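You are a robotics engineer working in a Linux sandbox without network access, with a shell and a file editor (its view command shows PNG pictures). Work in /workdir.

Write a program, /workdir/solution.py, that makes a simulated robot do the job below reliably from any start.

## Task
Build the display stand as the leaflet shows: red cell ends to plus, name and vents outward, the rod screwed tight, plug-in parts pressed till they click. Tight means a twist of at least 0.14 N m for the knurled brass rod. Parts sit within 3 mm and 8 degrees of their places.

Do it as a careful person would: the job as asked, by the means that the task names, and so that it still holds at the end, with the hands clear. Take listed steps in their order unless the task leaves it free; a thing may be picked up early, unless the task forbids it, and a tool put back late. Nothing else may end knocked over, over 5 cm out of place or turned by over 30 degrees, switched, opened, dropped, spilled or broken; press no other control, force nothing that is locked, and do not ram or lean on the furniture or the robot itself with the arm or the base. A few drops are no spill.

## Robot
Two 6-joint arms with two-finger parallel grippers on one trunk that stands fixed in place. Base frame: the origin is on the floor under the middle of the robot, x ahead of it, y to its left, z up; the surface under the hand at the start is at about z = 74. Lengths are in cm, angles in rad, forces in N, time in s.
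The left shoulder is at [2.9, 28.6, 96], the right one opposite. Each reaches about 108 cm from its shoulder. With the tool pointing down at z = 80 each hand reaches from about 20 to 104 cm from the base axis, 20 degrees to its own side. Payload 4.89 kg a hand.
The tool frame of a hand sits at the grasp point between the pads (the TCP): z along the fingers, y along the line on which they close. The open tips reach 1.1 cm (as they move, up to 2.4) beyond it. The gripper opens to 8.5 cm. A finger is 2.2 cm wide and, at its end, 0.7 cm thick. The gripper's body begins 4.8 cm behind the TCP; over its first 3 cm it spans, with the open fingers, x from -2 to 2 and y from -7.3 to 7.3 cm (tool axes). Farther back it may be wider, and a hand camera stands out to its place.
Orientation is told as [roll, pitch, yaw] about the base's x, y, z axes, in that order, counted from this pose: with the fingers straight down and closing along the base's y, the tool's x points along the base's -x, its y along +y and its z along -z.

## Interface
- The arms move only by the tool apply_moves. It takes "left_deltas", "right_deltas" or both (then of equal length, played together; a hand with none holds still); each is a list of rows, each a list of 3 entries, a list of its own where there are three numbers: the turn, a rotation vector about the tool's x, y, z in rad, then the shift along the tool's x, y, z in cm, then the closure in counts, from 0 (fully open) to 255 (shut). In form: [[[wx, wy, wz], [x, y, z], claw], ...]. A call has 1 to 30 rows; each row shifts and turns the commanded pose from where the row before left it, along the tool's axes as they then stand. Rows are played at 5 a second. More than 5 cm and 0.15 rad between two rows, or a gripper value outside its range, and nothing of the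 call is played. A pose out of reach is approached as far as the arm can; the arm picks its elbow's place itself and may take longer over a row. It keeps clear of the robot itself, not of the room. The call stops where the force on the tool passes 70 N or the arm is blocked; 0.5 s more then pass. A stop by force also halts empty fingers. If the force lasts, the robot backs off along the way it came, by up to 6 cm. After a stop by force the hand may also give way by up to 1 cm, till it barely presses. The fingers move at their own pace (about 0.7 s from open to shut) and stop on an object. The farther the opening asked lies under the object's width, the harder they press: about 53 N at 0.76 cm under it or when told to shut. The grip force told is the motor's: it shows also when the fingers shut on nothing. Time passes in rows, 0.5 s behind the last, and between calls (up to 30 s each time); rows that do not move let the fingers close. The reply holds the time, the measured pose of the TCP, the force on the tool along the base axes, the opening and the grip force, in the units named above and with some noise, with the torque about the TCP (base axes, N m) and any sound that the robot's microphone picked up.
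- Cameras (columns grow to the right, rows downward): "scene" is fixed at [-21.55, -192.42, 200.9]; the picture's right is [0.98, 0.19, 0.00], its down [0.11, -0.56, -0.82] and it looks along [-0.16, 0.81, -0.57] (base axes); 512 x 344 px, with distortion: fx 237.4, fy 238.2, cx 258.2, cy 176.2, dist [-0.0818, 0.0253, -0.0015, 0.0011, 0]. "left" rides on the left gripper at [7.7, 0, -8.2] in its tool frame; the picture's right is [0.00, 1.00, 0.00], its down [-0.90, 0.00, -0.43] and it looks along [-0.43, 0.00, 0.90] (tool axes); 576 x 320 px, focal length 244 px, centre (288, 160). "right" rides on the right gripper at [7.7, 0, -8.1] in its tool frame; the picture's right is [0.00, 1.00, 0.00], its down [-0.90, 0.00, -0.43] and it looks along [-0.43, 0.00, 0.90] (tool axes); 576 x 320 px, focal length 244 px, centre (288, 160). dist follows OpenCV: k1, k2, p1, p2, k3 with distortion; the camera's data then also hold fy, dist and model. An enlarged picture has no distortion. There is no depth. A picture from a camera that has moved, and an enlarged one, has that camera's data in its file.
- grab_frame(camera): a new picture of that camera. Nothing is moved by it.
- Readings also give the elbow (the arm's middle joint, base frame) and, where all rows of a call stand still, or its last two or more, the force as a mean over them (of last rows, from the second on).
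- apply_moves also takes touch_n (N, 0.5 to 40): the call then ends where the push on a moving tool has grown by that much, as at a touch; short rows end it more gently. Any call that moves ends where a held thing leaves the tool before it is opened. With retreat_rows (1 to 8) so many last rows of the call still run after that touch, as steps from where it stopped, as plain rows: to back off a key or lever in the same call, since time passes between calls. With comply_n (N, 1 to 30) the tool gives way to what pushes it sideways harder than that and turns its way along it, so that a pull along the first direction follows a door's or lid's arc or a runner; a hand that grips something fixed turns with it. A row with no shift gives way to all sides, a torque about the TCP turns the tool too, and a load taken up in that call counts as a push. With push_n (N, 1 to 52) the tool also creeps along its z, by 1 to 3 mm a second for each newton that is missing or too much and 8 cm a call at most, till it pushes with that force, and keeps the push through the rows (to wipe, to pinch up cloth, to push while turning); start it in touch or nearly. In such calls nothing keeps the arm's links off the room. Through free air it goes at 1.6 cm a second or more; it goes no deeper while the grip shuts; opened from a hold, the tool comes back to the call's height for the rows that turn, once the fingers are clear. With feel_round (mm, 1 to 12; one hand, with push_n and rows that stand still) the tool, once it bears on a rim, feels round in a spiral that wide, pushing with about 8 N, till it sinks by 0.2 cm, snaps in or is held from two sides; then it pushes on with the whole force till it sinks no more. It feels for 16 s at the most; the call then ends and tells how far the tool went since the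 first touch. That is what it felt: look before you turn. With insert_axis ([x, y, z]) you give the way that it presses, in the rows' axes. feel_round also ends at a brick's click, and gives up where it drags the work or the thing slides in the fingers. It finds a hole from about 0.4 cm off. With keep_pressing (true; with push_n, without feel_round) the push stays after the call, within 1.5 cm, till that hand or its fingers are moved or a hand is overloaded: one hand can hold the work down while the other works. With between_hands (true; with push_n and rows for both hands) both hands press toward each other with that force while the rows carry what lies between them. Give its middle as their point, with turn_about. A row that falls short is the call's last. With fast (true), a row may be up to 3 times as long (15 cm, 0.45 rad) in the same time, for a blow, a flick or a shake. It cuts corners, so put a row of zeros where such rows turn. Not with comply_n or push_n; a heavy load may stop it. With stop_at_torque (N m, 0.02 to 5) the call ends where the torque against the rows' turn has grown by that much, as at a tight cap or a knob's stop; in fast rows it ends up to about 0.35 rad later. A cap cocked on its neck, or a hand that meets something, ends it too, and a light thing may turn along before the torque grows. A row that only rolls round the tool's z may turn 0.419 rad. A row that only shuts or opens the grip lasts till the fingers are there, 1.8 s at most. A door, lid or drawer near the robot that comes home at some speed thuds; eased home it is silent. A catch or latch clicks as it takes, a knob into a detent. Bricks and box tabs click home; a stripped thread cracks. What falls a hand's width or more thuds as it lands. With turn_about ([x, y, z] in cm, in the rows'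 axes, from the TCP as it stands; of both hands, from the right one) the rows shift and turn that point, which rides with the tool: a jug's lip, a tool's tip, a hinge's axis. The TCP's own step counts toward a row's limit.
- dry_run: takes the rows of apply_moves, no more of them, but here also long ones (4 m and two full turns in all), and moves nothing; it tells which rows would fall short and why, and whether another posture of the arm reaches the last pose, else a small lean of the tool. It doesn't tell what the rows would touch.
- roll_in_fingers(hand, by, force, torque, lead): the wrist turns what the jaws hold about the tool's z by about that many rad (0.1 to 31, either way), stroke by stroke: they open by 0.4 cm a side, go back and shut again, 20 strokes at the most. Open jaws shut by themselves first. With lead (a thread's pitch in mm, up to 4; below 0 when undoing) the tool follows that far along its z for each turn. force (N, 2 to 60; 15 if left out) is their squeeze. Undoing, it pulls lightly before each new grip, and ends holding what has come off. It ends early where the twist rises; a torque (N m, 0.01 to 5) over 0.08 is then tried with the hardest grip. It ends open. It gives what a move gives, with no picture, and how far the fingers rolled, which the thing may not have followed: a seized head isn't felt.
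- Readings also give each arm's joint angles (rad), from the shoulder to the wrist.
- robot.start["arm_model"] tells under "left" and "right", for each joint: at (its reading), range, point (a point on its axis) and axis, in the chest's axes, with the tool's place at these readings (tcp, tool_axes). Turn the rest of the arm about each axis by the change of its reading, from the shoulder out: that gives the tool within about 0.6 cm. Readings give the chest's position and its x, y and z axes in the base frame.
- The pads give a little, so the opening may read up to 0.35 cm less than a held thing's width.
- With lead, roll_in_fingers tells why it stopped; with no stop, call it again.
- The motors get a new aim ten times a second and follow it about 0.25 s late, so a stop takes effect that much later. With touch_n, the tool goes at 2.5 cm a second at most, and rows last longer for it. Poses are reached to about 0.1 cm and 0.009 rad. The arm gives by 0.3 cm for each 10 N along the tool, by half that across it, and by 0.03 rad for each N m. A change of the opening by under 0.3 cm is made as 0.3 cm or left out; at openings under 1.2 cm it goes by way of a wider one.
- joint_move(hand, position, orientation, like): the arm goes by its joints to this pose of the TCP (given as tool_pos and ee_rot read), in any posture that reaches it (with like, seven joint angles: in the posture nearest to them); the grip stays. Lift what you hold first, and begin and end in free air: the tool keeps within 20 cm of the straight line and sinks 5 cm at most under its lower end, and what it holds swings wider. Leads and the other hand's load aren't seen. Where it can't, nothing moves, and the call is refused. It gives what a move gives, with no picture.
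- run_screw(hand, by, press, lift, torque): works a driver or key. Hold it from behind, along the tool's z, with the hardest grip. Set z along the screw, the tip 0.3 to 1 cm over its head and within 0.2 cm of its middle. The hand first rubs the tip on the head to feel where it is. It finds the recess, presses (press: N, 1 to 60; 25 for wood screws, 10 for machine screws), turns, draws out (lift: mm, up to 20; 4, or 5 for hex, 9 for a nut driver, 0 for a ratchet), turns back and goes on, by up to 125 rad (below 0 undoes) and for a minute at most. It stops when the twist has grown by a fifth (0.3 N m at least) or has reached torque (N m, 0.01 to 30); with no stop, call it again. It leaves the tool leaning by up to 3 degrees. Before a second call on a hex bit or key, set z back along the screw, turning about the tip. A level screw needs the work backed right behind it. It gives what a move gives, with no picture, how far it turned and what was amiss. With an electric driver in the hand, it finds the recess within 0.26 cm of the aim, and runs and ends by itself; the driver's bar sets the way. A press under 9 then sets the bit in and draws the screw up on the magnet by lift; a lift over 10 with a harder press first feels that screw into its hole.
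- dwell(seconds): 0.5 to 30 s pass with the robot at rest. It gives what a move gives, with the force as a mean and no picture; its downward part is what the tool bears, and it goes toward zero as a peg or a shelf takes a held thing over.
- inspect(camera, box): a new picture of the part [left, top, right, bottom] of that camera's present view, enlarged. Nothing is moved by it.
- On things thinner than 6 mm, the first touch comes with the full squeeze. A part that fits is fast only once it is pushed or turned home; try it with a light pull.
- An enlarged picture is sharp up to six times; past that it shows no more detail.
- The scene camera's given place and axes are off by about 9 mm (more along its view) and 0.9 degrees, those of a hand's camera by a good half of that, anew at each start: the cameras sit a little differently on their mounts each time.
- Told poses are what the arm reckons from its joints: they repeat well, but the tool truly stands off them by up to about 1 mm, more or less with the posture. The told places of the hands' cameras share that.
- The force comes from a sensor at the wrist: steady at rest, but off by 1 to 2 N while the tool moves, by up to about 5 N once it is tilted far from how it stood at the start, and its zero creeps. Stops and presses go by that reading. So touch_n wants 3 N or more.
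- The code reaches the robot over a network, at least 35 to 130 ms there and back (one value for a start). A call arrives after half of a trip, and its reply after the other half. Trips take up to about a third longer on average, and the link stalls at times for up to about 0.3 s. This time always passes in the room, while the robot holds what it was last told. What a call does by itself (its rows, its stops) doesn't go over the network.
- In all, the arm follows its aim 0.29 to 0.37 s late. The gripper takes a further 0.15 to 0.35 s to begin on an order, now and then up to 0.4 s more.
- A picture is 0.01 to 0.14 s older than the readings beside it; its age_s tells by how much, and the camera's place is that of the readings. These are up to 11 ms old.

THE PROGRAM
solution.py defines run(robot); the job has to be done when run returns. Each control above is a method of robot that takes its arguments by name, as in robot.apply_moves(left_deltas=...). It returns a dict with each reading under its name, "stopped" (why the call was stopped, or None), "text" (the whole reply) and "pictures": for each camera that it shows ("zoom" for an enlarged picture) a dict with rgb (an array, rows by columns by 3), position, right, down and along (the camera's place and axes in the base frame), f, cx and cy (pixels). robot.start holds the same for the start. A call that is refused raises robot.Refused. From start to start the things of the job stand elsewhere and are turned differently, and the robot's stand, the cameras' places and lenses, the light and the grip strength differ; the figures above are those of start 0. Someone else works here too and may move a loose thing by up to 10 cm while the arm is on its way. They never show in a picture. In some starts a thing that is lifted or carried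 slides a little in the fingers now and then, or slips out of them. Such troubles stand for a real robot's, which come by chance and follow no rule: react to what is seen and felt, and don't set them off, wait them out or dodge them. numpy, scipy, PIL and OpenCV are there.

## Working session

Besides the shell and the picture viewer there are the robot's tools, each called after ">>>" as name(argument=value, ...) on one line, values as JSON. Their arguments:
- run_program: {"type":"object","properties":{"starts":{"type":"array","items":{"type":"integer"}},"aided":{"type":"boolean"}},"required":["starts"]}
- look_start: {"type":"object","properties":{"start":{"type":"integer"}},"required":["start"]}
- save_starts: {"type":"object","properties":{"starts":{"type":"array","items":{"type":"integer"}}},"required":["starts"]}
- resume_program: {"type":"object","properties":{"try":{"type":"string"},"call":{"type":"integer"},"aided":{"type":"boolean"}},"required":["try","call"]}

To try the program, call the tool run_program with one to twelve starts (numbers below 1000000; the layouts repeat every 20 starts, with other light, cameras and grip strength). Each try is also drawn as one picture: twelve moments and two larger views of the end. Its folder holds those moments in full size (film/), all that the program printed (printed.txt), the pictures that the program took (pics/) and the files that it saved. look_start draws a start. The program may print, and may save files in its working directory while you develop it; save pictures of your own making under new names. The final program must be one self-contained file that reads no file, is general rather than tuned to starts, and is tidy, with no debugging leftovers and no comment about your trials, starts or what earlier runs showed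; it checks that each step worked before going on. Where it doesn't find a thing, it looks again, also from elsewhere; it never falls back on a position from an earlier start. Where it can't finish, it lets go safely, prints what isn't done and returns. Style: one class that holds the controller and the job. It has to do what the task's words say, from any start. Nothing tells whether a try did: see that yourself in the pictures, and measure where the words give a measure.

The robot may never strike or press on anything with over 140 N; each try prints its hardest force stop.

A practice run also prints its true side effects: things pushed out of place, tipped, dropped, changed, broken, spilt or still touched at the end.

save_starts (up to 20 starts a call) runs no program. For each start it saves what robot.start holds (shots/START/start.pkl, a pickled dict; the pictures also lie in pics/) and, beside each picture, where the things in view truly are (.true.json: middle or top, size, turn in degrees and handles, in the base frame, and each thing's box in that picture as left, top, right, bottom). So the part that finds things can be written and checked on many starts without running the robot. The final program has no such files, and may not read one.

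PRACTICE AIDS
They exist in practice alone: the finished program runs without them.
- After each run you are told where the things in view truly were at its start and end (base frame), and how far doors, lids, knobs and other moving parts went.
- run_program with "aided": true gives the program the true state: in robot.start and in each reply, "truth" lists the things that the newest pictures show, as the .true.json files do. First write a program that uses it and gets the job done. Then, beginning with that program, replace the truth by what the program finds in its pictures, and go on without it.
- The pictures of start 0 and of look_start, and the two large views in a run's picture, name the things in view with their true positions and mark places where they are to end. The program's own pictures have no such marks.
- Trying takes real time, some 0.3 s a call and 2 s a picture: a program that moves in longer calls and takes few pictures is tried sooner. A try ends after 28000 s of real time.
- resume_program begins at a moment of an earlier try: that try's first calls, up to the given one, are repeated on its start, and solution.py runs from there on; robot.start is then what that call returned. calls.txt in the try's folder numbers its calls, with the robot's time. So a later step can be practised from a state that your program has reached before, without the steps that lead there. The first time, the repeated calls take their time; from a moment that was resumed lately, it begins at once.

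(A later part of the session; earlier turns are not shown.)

```bash
cd /workdir/dev; ls; wc -l geo.py models.py ctrl.py see.py plan.py job.py mk.py dbg.py; cat geo.py models.py
```

```text
_all.py
a.out
b.out
bak
cal.pkl
cam0.pkl
cloth.pkl
collect.py
ctrl.py
dbg.py
exp1.py
exp2.py
faces.py
geo.py
har.py
job.py
lg.sh
mk.py
models.py
mont.py
off.py
plan.py
poses.pkl
see.py
sh.py
sl.py
t1.py
t10.py
t11.py
t12.py
t13.py
t14.py
t15.py
t16.py
t17.py
t2.py
t3.py
t4.py
t5.py
t6.py
t7.out
t7.py
t8.py
t9.py
tones.pkl
vw.py
  296 geo.py
  177 models.py
  198 ctrl.py
  220 see.py
  153 plan.py
  429 job.py
   11 mk.py
  147 dbg.py
 1631 total
from functools import lru_cache
from itertools import product, takewhile
from types import SimpleNamespace as Record

import cv2
import numpy as np
from scipy.linalg import block_diag
from scipy.spatial import cKDTree
from scipy.spatial.transform import Rotation

X, Y, Z = np.eye(3)
COMPASS = np.array([(np.sqrt(1 - z * z) * np.cos(2.39996 * i), np.sqrt(1 - z * z) * np.sin(2.39996 * i), z)
                    for i, z in enumerate(np.linspace(-0.997, 0.997, 300))])

# How the materials look in a picture that is balanced on the board: some typical RGB values of each.
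SWATCHES = {
    "board": [(62, 77, 104), (44, 55, 76)],
    "table": [(168, 140, 102), (135, 110, 80)],
    "wood": [(255, 222, 160), (250, 235, 178), (151, 127, 89)],
    "brown": [(94, 69, 50), (62, 47, 35), (80, 66, 55)],
    "black": [(51, 49, 45), (18, 19, 22)],
    "brass": [(151, 112, 46), (197, 155, 75), (215, 190, 110), (250, 245, 195), (93, 62, 20)],
    "grey": [(155, 152, 143), (78, 75, 70)],
    "steel": [(158, 150, 133), (118, 107, 90), (247, 244, 236)],
    "white": [(244, 233, 204), (164, 160, 150)],
    "green": [(38, 95, 64), (73, 117, 89), (45, 89, 52), (22, 70, 44)],
    "red": [(195, 55, 45), (186, 36, 23), (197, 77, 68)],
    "orange": [(241, 129, 58), (255, 125, 40), (130, 65, 35)],
    "cloth": [(59, 88, 124), (62, 89, 107), (40, 61, 79)],
}
COLOURS = list(SWATCHES)


def frame(shift=(0, 0, 0), turn=(0, 0, 0)):
    """A 4 x 4 pose from a shift and a rotation vector or matrix."""
    pose = np.eye(4)
    turn = np.asarray(turn, float)
    pose[:3, :3] = turn if turn.ndim == 2 else cv2.Rodrigues(turn)[0]
    pose[:3, 3] = shift
    return pose


def inverse(pose):
    return frame(-pose[:3, :3].T @ pose[:3, 3], pose[:3, :3].T)


def carry(pose, points):
    return np.asarray(points) @ pose[:3, :3].T + pose[:3, 3]


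def raised(pose, by):
    return frame(by * Z) @ pose


def backed(tool, by):
    return tool @ frame(-by * Z)


def unit(vectors):
    return vectors / np.maximum(np.linalg.norm(vectors, axis=-1, keepdims=True), 1e-12)


def rotvec(matrix):
    return Rotation.from_matrix(matrix[:3, :3]).as_rotvec()


def angle(axis, start, end):
    """The turn about an axis that takes one direction towards another."""
    return np.arctan2(axis @ np.cross(start, end), start @ end - (start @ axis) * (end @ axis))


def turned(axis, by):
    return cv2.Rodrigues(np.asarray(axis, float) * by)[0]


def bearing(azimuth, slant):
    return np.array([np.sin(slant) * np.cos(azimuth), np.sin(slant) * np.sin(azimuth), np.cos(slant)])


def prism(outline, low, high, colour, pose=np.eye(4), taper=1.0):
    """A convex solid: an anticlockwise outline drawn from z = low to high, its top scaled by taper."""
    outline = np.asarray(outline, float)
    count, middle = len(outline), outline.mean(0)
    foot = np.c_[outline, np.full(count, low)]
    top = np.c_[middle + (outline - middle) * taper, np.full(count, high + 1e-4)]
    sides = unit(np.cross(np.roll(foot, -1, 0) - foot, top - foot))
    normals = np.r_[sides, [-Z, Z]] @ pose[:3, :3].T
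    corners = carry(pose, np.r_[foot, top])
    offsets = (normals * corners[np.r_[:count, 0, count]]).sum(1)
    edges = [(count + i, count + (i + 1) % count, i, count + 1) for i in range(count)]
    if high > low:
        edges += [(i, (i + 1) % count, i, count) for i in range(count)]
        edges += [(i, count + i, i, (i - 1) % count) for i in range(count)]
    return Record(corners=corners, normals=normals, offsets=offsets, edges=edges, colour=colour, flat=high == low)


def box(xs, ys, zs, colour, pose=np.eye(4)):
    (x0, x1), (y0, y1) = sorted(xs), sorted(ys)
    return prism([(x0, y0), (x1, y0), (x1, y1), (x0, y1)], *sorted(zs), colour, pose)


def drum(radius, low, high, colour, pose=np.eye(4), taper=1.0, sides=32):
    angles = np.arange(sides) * 2 * np.pi / sides
    return prism(1.003 * radius * np.c_[np.cos(angles), np.sin(angles)], low, high, colour, pose, taper)


def gap(solid, points):
    """How far the points lie outside a solid (never overstated); negative within."""
    return (points @ solid.normals.T - solid.offsets).max(1)


def skin(solid, spacing):
    """Samples of a solid's faces: rows of place, normal and area."""
    count = len(solid.corners) // 2
    foot, top = solid.corners[:count], solid.corners[count:]
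    rows = []
    for i in range(0 if solid.flat else count):
        j = (i + 1) % count
        sizes = np.linalg.norm([foot[j] - foot[i], top[i] - foot[i]], axis=1)
        u, v = [grid.reshape(-1, 1) for grid in np.meshgrid(*[spread(size, spacing) for size in sizes])]
        points = (1 - v) * (foot[i] + u * (foot[j] - foot[i])) + v * (top[i] + u * (top[j] - top[i]))
        rows.append(np.c_[points, np.tile(np.r_[solid.normals[i], sizes.prod() / len(points)], (len(points), 1))])
    for cap, normal in [(top, solid.normals[-1]), (foot, solid.normals[-2])][:1 if solid.flat else 2]:
        axes = unit(np.array([cap[1] - cap[0], np.cross(normal, cap[1] - cap[0])]))
        flat = (cap - cap[0]) @ axes.T
        low, sizes = flat.min(0), np.ptp(flat, axis=0)
        grid = np.stack(np.meshgrid(*[spread(size, min(spacing, size / 3)) for size in sizes]), -1).reshape(-1, 2)
        points = cap[0] + (low + grid * sizes) @ axes
        points = points[gap(solid, points) < 1e-3]
        rows.append(np.c_[points, np.tile(np.r_[normal, sizes.prod() / len(grid)], (len(points), 1))])
    return np.concatenate(rows)


def rims(solid, spacing):
    """Samples of a solid's edges: rows of place, tangent, the normals on both sides, and whether it is sharp."""
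    rows = []
    for a, b, *faces in solid.edges:
        a, b = solid.corners[a], solid.corners[b]
        one, other = solid.normals[[-1, -1] if solid.flat else faces]
        points = a + spread(np.linalg.norm(b - a), spacing)[:, None] * (b - a)
        rows.append(np.c_[points, np.tile(np.r_[unit(b - a), one, other, solid.flat or one @ other < 0.9], (len(points), 1))])
    return np.concatenate(rows)


def spread(length, spacing):
    count = max(1, round(length / spacing))
    return (np.arange(count) + 0.5) / count


def shape(solids, spacing):
    """A body made of solids, with samples of the faces and edges that lie open."""
    faces, edges, colours = [], [], []
    for solid in solids:
        face, edge = skin(solid, 2 * spacing), rims(solid, spacing)
        for other in solids:
            if other is not solid:
                face = face if solid.flat else face[gap(other, face[:, :3]) > 0.004]
                if other.colour == solid.colour and not other.flat:
                    edge = edge[gap(other, edge[:, :3]) > 0.004]
        faces.append(face)
        edges.append(edge)
        colours += [COLOURS.index(solid.colour)] * len(face)
    faces, edges = np.concatenate(faces), np.concatenate(edges)
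    corners = np.concatenate([solid.corners for solid in solids])
    middle = (corners.min(0) + corners.max(0)) / 2
    odds = np.minimum(1, faces[:, 6] / faces[:, 6].sum() * 500)
    some = np.flatnonzero(np.diff(np.floor(np.cumsum(np.r_[0, odds]))))
    places, outward = faces[some, :3], faces[some, 3:6]
    shown = [np.maximum(0, outward @ way) * ~hidden(solids, places, middle + 40 * way) for way in COMPASS]
    return Record(solids=solids, corners=corners, middle=middle, radius=np.linalg.norm(corners - middle, axis=1).max(),
                  skin=places, outward=outward, shown=shown * (faces[:, 6] / odds)[some], colours=np.array(colours)[some],
                  points=edges[:, :3], tangents=edges[:, 3:6], normals=(edges[:, 6:9], edges[:, 9:12]),
                  sharp=edges[:, 12] > 0, cloud=thinned(np.r_[corners, edges[:, :3], faces[:, :3]], 0.3))


def thinned(points, spacing):
    """The first point in each cell of a grid."""
    return points[np.unique(np.floor(points / spacing), axis=0, return_index=True)[1]]


def hidden(solids, points, eye, grow=-0.01):
    """Which points the solids hide from the eye."""
    result = np.zeros(len(points), bool)
    rays = eye - points
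    for solid in solids:
        if solid.flat:
            continue
        middle = solid.corners.mean(0)
        reach = np.linalg.norm(solid.corners - middle, axis=1).max() + 2 * abs(grow)
        near = np.flatnonzero(np.linalg.norm(np.cross(unit(rays), middle - points), axis=1) < reach)
        room = solid.offsets + grow - points[near] @ solid.normals.T
        rate = rays[near] @ solid.normals.T
        rate[np.abs(rate) < 1e-9] = 1e-9
        enter = np.where(rate < 0, room / rate, 0).max(1, initial=0)
        leave = np.where(rate > 0, room / rate, 1).min(1, initial=1)
        result[near[enter < leave]] = True
    return result


def project(view, points):
    local = carry(inverse(view.pose), points)
    return view.centre + view.focal * local[:, :2] / np.maximum(local[:, 2:], 0.1)


def outline(body, pose, view, screens=()):
    """The samples of a body's edges that the view shows: their places and tangents in the body's frame."""
    eye = carry(inverse(pose), view.pose[:3, 3])
    rays = unit(eye - body.points)
    one, other = [(rays * normals).sum(1) > 0 for normals in body.normals]
    pixels = project(view, carry(pose, body.points))
    height, width = view.image.shape[:2]
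    keep = np.where(body.sharp, one | other, one ^ other)
    keep &= (pixels > 4).all(1) & (pixels < [width - 5, height - 5]).all(1)
    keep &= np.abs((rays * body.tangents).sum(1)) < 0.97
    index = np.flatnonzero(keep)
    index = index[~hidden(body.solids, body.points[index], eye)]
    for solids, place in screens:
        local = inverse(place)
        index = index[~hidden(solids, carry(local @ pose, body.points[index]), carry(local, view.pose[:3, 3]), 0.06)]
    return index


def seek_edges(view, points, tangents, reach):
    """For each edge sample: the nearest clear edge in the picture along its normal, the normal and a weight."""
    pixels = project(view, points)
    along = unit(project(view, points + 0.01 * tangents) - pixels)
    normals = along[:, ::-1] * [1, -1]
    steps = np.arange(-reach - 2, reach + 3)
    strip = 0
    for side in (-2, 0, 2):
        grid = ((pixels + side * along - 0.5)[:, None] + steps[:, None] * normals[:, None]).astype(np.float32)
        strip = strip + cv2.remap(view.image, grid[..., 0], grid[..., 1], cv2.INTER_LINEAR, borderMode=cv2.BORDER_REPLICATE)
    slope = np.linalg.norm(strip[:, 2:] - strip[:, :-2], axis=2) / 6
    left, middle, right = slope[:, :-2], slope[:, 1:-1], slope[:, 2:]
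    merit = ((middle >= left) & (middle > right)) * np.sqrt(middle) * np.exp(-0.7 * (steps[2:-2] / reach) ** 2)
    row, best = np.arange(len(points)), merit.argmax(1)
    left, middle, right = left[row, best], middle[row, best], right[row, best]
    shift = best - reach + np.clip(0.5 * (left - right) / np.minimum(left - 2 * middle + right, -1e-6), -0.5, 0.5)
    weights = (merit[row, best] > 0) * np.clip((middle - view.grain) / (4 * view.grain), 0, 1)
    return pixels + shift[:, None] * normals, normals, weights


def tone(rgb):
    """Brightness, redness and blueness of colours, on a scale where exposure and colour cast are offsets."""
    return np.log(np.asarray(rgb, np.float32) + 6) @ np.float32([[1 / 3, 1, 0], [1 / 3, -1, -1], [1 / 3, 0, 1]])


def colour_odds():
    """For each material and each cell of tone space: from -1, surely not that material, to 1, surely not the ground."""
    cells = np.moveaxis(np.indices(TONE_CELLS), 0, -1).reshape(-1, 3) * TONE_STEP + TONE_LOW
    density = []
    for name, swatches in SWATCHES.items():
        tones = tone(swatches)
        widths = np.array([0.2, 0.025, 0.03]) + np.abs(tones * [0, 0.08, 0.08]) + np.clip(4 - tones[:, :1], 0, 2) * 0.04
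        density.append(np.mean([np.exp(-0.5 * (((cells - middle) / width) ** 2).sum(1)) / width.prod()
                                for middle, width in zip(tones, widths)], 0) + 0.05)
    density = np.array(density)
    ground = 0.4 * density[:2].sum(0) + 0.02 * density[2:].sum(0)
    return np.float32((density - ground) / (density + ground))


TONE_LOW, TONE_STEP, TONE_CELLS = np.array([2.0, -1.4, -1.6]), np.array([0.1, 0.03, 0.03]), (42, 115, 85)


def silhouette(view, solids, pose):
    """The pixels that solids cover."""
    mask = np.zeros(view.image.shape[:2], np.uint8)
    for solid in solids:
        local = carry(inverse(view.pose) @ pose, solid.corners)
        if local[:, 2].min() > 0.2:
            pixels = view.centre + view.focal * local[:, :2] / local[:, 2:]
            cv2.fillConvexPoly(mask, cv2.convexHull(np.int32(pixels)), 1)
    return mask


def brightness(view, points):
    pixels = np.clip(project(view, points).astype(int), 0, np.subtract(view.image.shape[1::-1], 1))
    return np.median(tone(view.image[pixels[:, 1], pixels[:, 0]])[:, 0])


def evidence(body, poses, view):
    """For each pose: how much of the body's projected area has its colours in the view, and how much is in view."""
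    local = np.float32(inverse(view.pose) @ poses)
    eyes = -np.einsum("nij,ni->nj", local[:, :3, :3], local[:, :3, 3]) - body.middle
    shown = body.shown[(eyes @ COMPASS.T).argmax(1)]
    points = np.float32(body.skin) @ local[:, :3, :3].transpose(0, 2, 1) + local[:, None, :3, 3]
    pixels = points[..., :2] * (view.focal / np.maximum(points[..., 2:], 0.1)) + view.centre
    column, row = [np.clip(pixels[..., i] + 1, 0, view.tones.shape[1 - i] - 1).astype(int) for i in (0, 1)]
    cells = view.tones[row, column]
    shown = shown * (cells >= 0) * np.clip(0.3 + 1.5 * poses[:, 2, :3] @ body.outward.T, 0.3, 1)
    return (shown * ODDS[body.colours, cells]).sum(1), shown.sum(1)


ODDS = colour_odds()




# The kit, in cm. The stand's frame lies under the middle of its floor, with the front at -x and the cells at +y.
# A part's frame lies under its middle as it stands when seated; a cell's lies in its middle, red end to -y.
BOARD = ((-13.5, 18.5), (-40.0, 40.0))
BOARD_THICK = 0.9
TABLE = 74.0
OPEN = 8.53
HANDS = ("left", "right")
LEAST_BEND = 0.3
NEAREST = 40.0
APPROACH = 4.5
LIFT = 4.0
HOVER = 3.5
GIVE = 0.03
TWIST = 0.22
# Headings and pitches of a hand from which to take pictures, the plainest first.
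ATTITUDES = sorted(product((0, -0.8, 0.8, -1.6, 1.6, -2.4, 2.4), (0, -0.3, 0.35, -0.6, 0.7)), key=lambda pair: abs(pair[0]) + abs(pair[1]))
# Calibration views: the hand's heading and pitch, and the camera's bearing and slant from the stand.
GAUGING = [(0, 0.3, np.pi, 0.1), (0, 0, np.pi - 1, 0.6), (-1.3, -0.1, np.pi - 1.3, 0.5), (0, -0.35, np.pi, 0.75),
           (1.3, 0, np.pi + 1.3, 0.45), (0, 0, np.pi + 1, 0.6)]
# The bearings and slants from which a loose part is looked at.
SIDES = [(np.pi - 1, 0.45), (np.pi + 1, 0.45), (np.pi - 2.2, 0.6), (np.pi + 2.2, 0.6), (np.pi, 0.7), (np.pi, 0.1), (0, 0.4)]
LENS_PLAY = np.array([0.5, 0.5, 0.5, 0.015, 0.015, 0.015, 0.01])
DOWN = np.diag([-1.0, 1.0, -1.0])
PARKED = {"left": frame((42, 48, 108), DOWN), "right": frame((42, -48, 108), DOWN)}
UNDER = frame(turn=np.pi * X)
ALONG = frame(turn=np.pi / 2 * X)
LEAFLET = prism([(21, -0.9), (41, -0.9), (33.5, 26)], -23, 23, "white", ALONG)
LABEL = box((-13.5, -11), (26, 39), (0, 0), "wood")
RACK = {"name panel": (5, 25.5), "vent panel": (10, 25.5), "left panel": (15, 31), "right panel": (15, 19.5)}
KINDS = {"weight": "weight", "front cell": "cell", "back cell": "cell", "dimmer": "dimmer", "relay": "relay",
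         "name panel": "long panel", "vent panel": "long panel", "left panel": "end panel", "right panel": "end panel",
         "lid": "lid", "flange": "flange", "rod": "rod", "knob": "knob", "head": "head"}
# The colours by which each kind is spotted, with the size of such a patch; the least mistakable kinds come first.
SIGNS = {"lid": ("brown", 3.0), "relay": ("orange", 0.8), "cell": ("green", 0.8), "head": ("red", 1.0),
         "dimmer": ("green", 0.5), "flange": ("brass", 1.8), "rod": ("brass", 0.7),
         "weight": ("grey", 2.2), "knob": ("white", 1.4), "long panel": ("wood", 3.0), "end panel": ("wood", 3.0)}
# The directions that may point up when a part lies loose.
RESTS = {"lid": [Z], "relay": [Z, X, Y], "cell": [Z], "head": [Z, X, -Z], "flange": [Z, X], "rod": [Z, (1, 0, -0.1)], "weight": [Z, X],
         "dimmer": [Z, (1, 0, -0.33), (-1, 0, -0.33), (0, -1, -0.22), (0, 1, -0.7)], "knob": [Z, X],
         "long panel": [Z, X], "end panel": [Z, X]}
ROUND = ("weight", "flange", "rod", "knob", "head")
SPINS = [frame(turn=step * np.pi / 12 * Z) for step in range(24)]
SYMMETRIES = {"weight": SPINS + [frame((0, 0, 1.61), np.pi * X) @ spin for spin in SPINS], "dimmer": SPINS[:1],
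              "cell": [frame(turn=step * np.pi / 24 * Y) for step in range(48)], "relay": SPINS[::12], "long panel": SPINS[:1],
              "end panel": SPINS[::12], "lid": SPINS[:1], "flange": SPINS, "rod": SPINS, "knob": SPINS, "head": SPINS}
# Ways to hold a part: the line on which the fingers close, the width there, a point between the pads, how far the
# tips may reach past it (the best first), and the most that the hand may lean if it is to seat the part so.
HOLDS = {
    "weight": [(X, 3.98, (0, 0, 0.8), (0.3, 0.1, -0.1), 0.7)],
    "cell": [(X, 1.42, (0, 0, 0), (0.5, 0.35, 0.2), 0.3)],
    "dimmer": [(X, 1.92, (0, 1.3, 1.3), (0.6, 0.3), 0.3),
               *[(axis, 0.88, (0, 1.3, z), (0.2, 0.0), -1) for axis in (X, Y) for z in (3.1, 3.4)]],
    "relay": [(X, 1.5, (0, 0, 0.8), (0.45, 0.2, 0.0), 0.45), (Y, 1.9, (0, 0, 0.8), (0.45, 0.2, 0.0, -0.15, -0.3), 0.45)],
    "long panel": [(X, 0.6, (0, y, 3.4), (1.0, 0.6), 0.45) for y in (-2.9, 2.9)],
    "end panel": [(X, 0.6, (0, 0, 3.5), (0.6, 0.3), 0.45)],
    "lid": [(axis, 4.74, (0, 0, 1.2), (0.45, 0.25, 0.05, -0.1), 0.45) for axis in (X, Y)],
    "flange": [(X, 3.4, (0, 0, 0.5), (0.33, 0.15, 0.0), 0.3)],
    "rod": [(X, 1.02, (0, 0, 7.4), (2.0, 1.5), 0.01), *[(X, 1.02, (0, 0, z), (0.2, 0.0), -1) for z in (3.5, 4.5)]],
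    "knob": [(X, 2.3, (0, 0, 0.8), (0.5, 0.3, 0.1, -0.15), 0.3)],
    "head": [(X, 2.4, (0, 0, 0.85), (0.55, 0.3, 0.1, -0.15), 0.45)],
}
# Where each part belongs: what carries it, its pose there, and how far above that it first meets something.
SEATS = {
    "weight": ("stand", frame((0, 0, 1)), 8.05),
    "front cell": ("stand", frame((-1.9, 5.5, 2.1)), 1.1),
    "back cell": ("stand", frame((1.9, 5.5, 2.1)), 1.1),
    "dimmer": ("stand", frame((0, -6, 1.4)), 0.7),
    "relay": ("dimmer", frame((0, -1.5, 0.4)), 0.55),
    "name panel": ("stand", frame((-4.8, 0, 1)), 4.4),
    "vent panel": ("stand", frame((4.8, 0, 1)), 4.4),
    "left panel": ("stand", frame((0, 9.6, 1), np.pi / 2 * Z), 4.4),
    "right panel": ("stand", frame((0, -9.6, 1), np.pi / 2 * Z), 4.4),
    "lid": ("stand", frame((0, 0, 5.4)), 3.65),
    "flange": ("stand", frame((0, 0, 7.2)), 1.85),
    "rod": ("stand", frame((0, 0, 8.3)), 0.75),
    "knob": ("dimmer", frame((0, 1.3, 4.6)), 0.8),
    "head": ("rod", frame((0, 0, 9.0)), 0.75),
}
PLUG_INS = ("cell", "dimmer", "relay", "knob", "head")
LOOKALIKES = {"relay": Rotation.create_group("O").as_matrix(), "lid": [np.pi * Z], "knob": [np.pi * X], "flange": [np.pi * X]}


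@lru_cache(None)
def stand_shape():
    solids = [box((-5.7, 5.7), (-10.5, 10.5), (0, 1), "brown"), box((-5.7, -5.2), (-2, 2), (1, 1), "wood"),
              box((-0.6, 0.6), (2.7, 3.9), (1, 1), "red"), box((-1.5, 1.5), (-8.6, -3.4), (1, 1.4), "black"),
              box((-0.6, 0.6), (-4.97, -4.42), (1.4, 2.05), "brass"), drum(0.39, 1, 8.75, "brass"),
              drum(0.35, 8.75, 9.03, "brass", taper=0.75)]
    post = [((4.4, 5.7), (9.2, 10.5)), ((5.145, 5.7), (8.7, 9.2)), ((3.9, 4.455), (8.7, 9.2)),
            ((3.9, 4.4), (9.945, 10.5)), ((3.9, 4.4), (9.2, 9.255))]
    for side in (-1, 1):
        solids += [box(side * np.array(xs), end * np.array(ys), (1, 5.4), "brown") for xs, ys in post for end in (-1, 1)]
        holder = frame((1.9 * side, 5.5, 0))
        solids.append(box((-1.1, 1.1), (-2.9, 2.9), (1, 1.4), "black", holder))
        for end in (-1, 1):
            solids.append(box((-0.49, 0.49), (2.57 * end, 2.87 * end), (1.4, 2.5), "black", holder))
            solids += [box((0.78 * clip, 1.05 * clip), (1.6 * end, 2.2 * end), (1.4, 2.15), "black", holder) for clip in (-1, 1)]
    return shape(solids, 0.25)


def fixture_points():
    """The cradle's pegs, the rack's feet, the board's rim and the room that the leaflet takes behind it."""
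    solids = [box((x - 0.3, x + 0.3), (y - 0.3, y + 0.3), (0, 0.6), "wood") for x in (-3.95, -6.05, -8.45, -10.55) for y in (22.1, 25.9)]
    solids += [box((x + 0.36 * side, x + 0.96 * side), (y + 2.2 * end, y + 3.4 * end), (0, 0.95), "wood")
               for x, y in RACK.values() for side in (-1, 1) for end in (-1, 1)]
    rim = rims(box(*BOARD, (0, 0), "board"), 0.4)
    return np.concatenate([skin(solid, 0.3)[:, :3] for solid in solids] + [skin(LEAFLET, 1.5)[:, :3], rim[:, :3]])


@lru_cache(None)
def part_shapes():
    def hole(radius, height, y=0.0):
        return drum(radius, height, height, "black", frame((0, y, 0)))

    def bore(radius):
        return drum(radius, 0, 0, "black", UNDER)

    def panel(length):
        return shape([box((-0.3, 0.3), (-length / 2, length / 2), (0, 4.4), "wood")], 0.2)

    boss = [(2.37, -1.8), (2.37, 1.8), (1.8, 2.37), (-1.8, 2.37), (-2.37, 1.8), (-2.37, -1.8), (-1.8, -2.37), (1.8, -2.37)]
    shaft = frame((0, 1.3, 0))
    return {
        "weight": shape([drum(1.99, 0, 1.5, "grey"), drum(1.99, 1.5, 1.61, "grey", taper=0.955), hole(0.45, 1.61), bore(0.45)], 0.15),
        "cell": shape([drum(0.705, -2.42, 1.04, "green", ALONG), drum(0.71, 1.04, 2.38, "red", ALONG)], 0.12),
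        "dimmer": shape([box((-1.98, 1.98), (-2.8, 2.8), (0, 0.165), "green"), box((-0.96, 0.96), (0.41, 2.19), (0.165, 2.05), "steel"),
                         drum(0.62, 2.05, 2.3, "brass", shaft), drum(0.44, 2.3, 4.58, "steel", shaft),
                         drum(0.29, 4.58, 5.37, "steel", shaft), box((-0.76, 0.76), (-2.5, -0.5), (0.165, 0.4), "black"),
                         box((-0.19, 0.19), (-2.0, -1.0), (0.4, 0.92), "brass"),
                         box((-0.62, 0.62), (-1.63, -0.97), (0, 0), "black", UNDER)], 0.12),
        "relay": shape([box((-0.75, 0.75), (-0.95, 0.95), (0, 1.59), "orange"),
                        box((-0.23, 0.23), (-0.53, 0.53), (0, 0), "orange", UNDER)], 0.08),
        "long panel": panel(18.2),
        "end panel": panel(8.7),
        "lid": shape([box((-5.7, 5.7), (-10.5, 10.5), (0, 0.6), "wood"), prism(boss, 0.6, 1.8, "brown"),
                      hole(0.46, 1.8), hole(0.53, 0.6, -4.7)], 0.25),
        "flange": shape([drum(1.7, 0, 0.92, "brass"), hole(0.45, 1.12), bore(0.45)], 0.12),
        "rod": shape([drum(1.28, 0, 1.55, "brass"), drum(0.51, 1.55, 9.0, "brass"), drum(0.29, 9.0, 9.73, "brass"), bore(0.42)], 0.15),
        "knob": shape([drum(1.15, 0, 1.6, "white"), bore(0.34)], 0.1),
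        "head": shape([drum(1.2, 0, 1.67, "black"), drum(0.9, 1.67, 1.8, "red")], 0.1),
    }


def finger_reach(width):
    """How far the finger tips stand beyond the TCP at an opening."""
    return np.sqrt(5.715 ** 2 - (width / 2 - 0.6) ** 2) - 3.265


@lru_cache(None)
def gripper(width):
    """The hand's solids in the tool frame: the pads first, then their backs, the links, the body and the camera."""
    half, tip = width / 2, finger_reach(width)
    profile = frame(turn=np.c_[Y, Z, X])
    link = np.array([(half + 0.1, tip - 3.75), (0.3, -8.2), (6.4 + 0.1 * half, -8.2), (6.4 + 0.15 * half, -6.3),
                     (half + 3.2, tip - 4.9), (half + 1.5, tip - 3.75)], np.float32)
    solids = [box((-1.1, 1.1), (side * half, side * (half + 0.67)), (tip - 3.75, tip), "black") for side in (-1, 1)]
    solids += [box((-0.8, 0.8), (side * half, side * (half + 1.35)), (tip - 3.75, tip - 0.6), "black") for side in (-1, 1)]
    solids += [prism(cv2.convexHull(link * np.float32([side, 1]))[:, 0], -2.0, 2.0, "black", profile) for side in (-1, 1)]
    return solids + [box((-2, 2), (-3, 3), (-10, -4.7), "black"), drum(4.2, -22, -9.6, "black", sides=10),
                     box((-5.9, -3), (-2, 2), (-12.6, -8.1), "black"), box((6.4, 10.3), (-2.2, 2.2), (-12.2, -8.1), "black"),
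                     box((3, 7), (-1, 1), (-13, -10.3), "black")]


@lru_cache(None)
def grasps(kind):
    """Every pose of the tool in a part's frame from which it can be held, the plainest first."""
    found = []
    for axis, width, point, bites, most in HOLDS[kind]:
        for (rank, bite), lean, side in product(enumerate(bites), np.radians(np.r_[-180:-70:10, -70:71:5, 80:180:10]), (1, -1)):
            along = turned(axis, lean) @ -Z
            if side > 0 or not any(np.allclose(turn, SPINS[12]) for turn in SYMMETRIES[kind]):
                place = point + (bite - finger_reach(width)) * along
                found.append(Record(pose=frame(place, np.c_[np.cross(side * axis, along), side * axis, along]), width=width,
                                    seats=abs(lean) <= most, cost=0.12 * rank + 0.5 * abs(lean)))
    return sorted(found, key=lambda grasp: grasp.cost)
```

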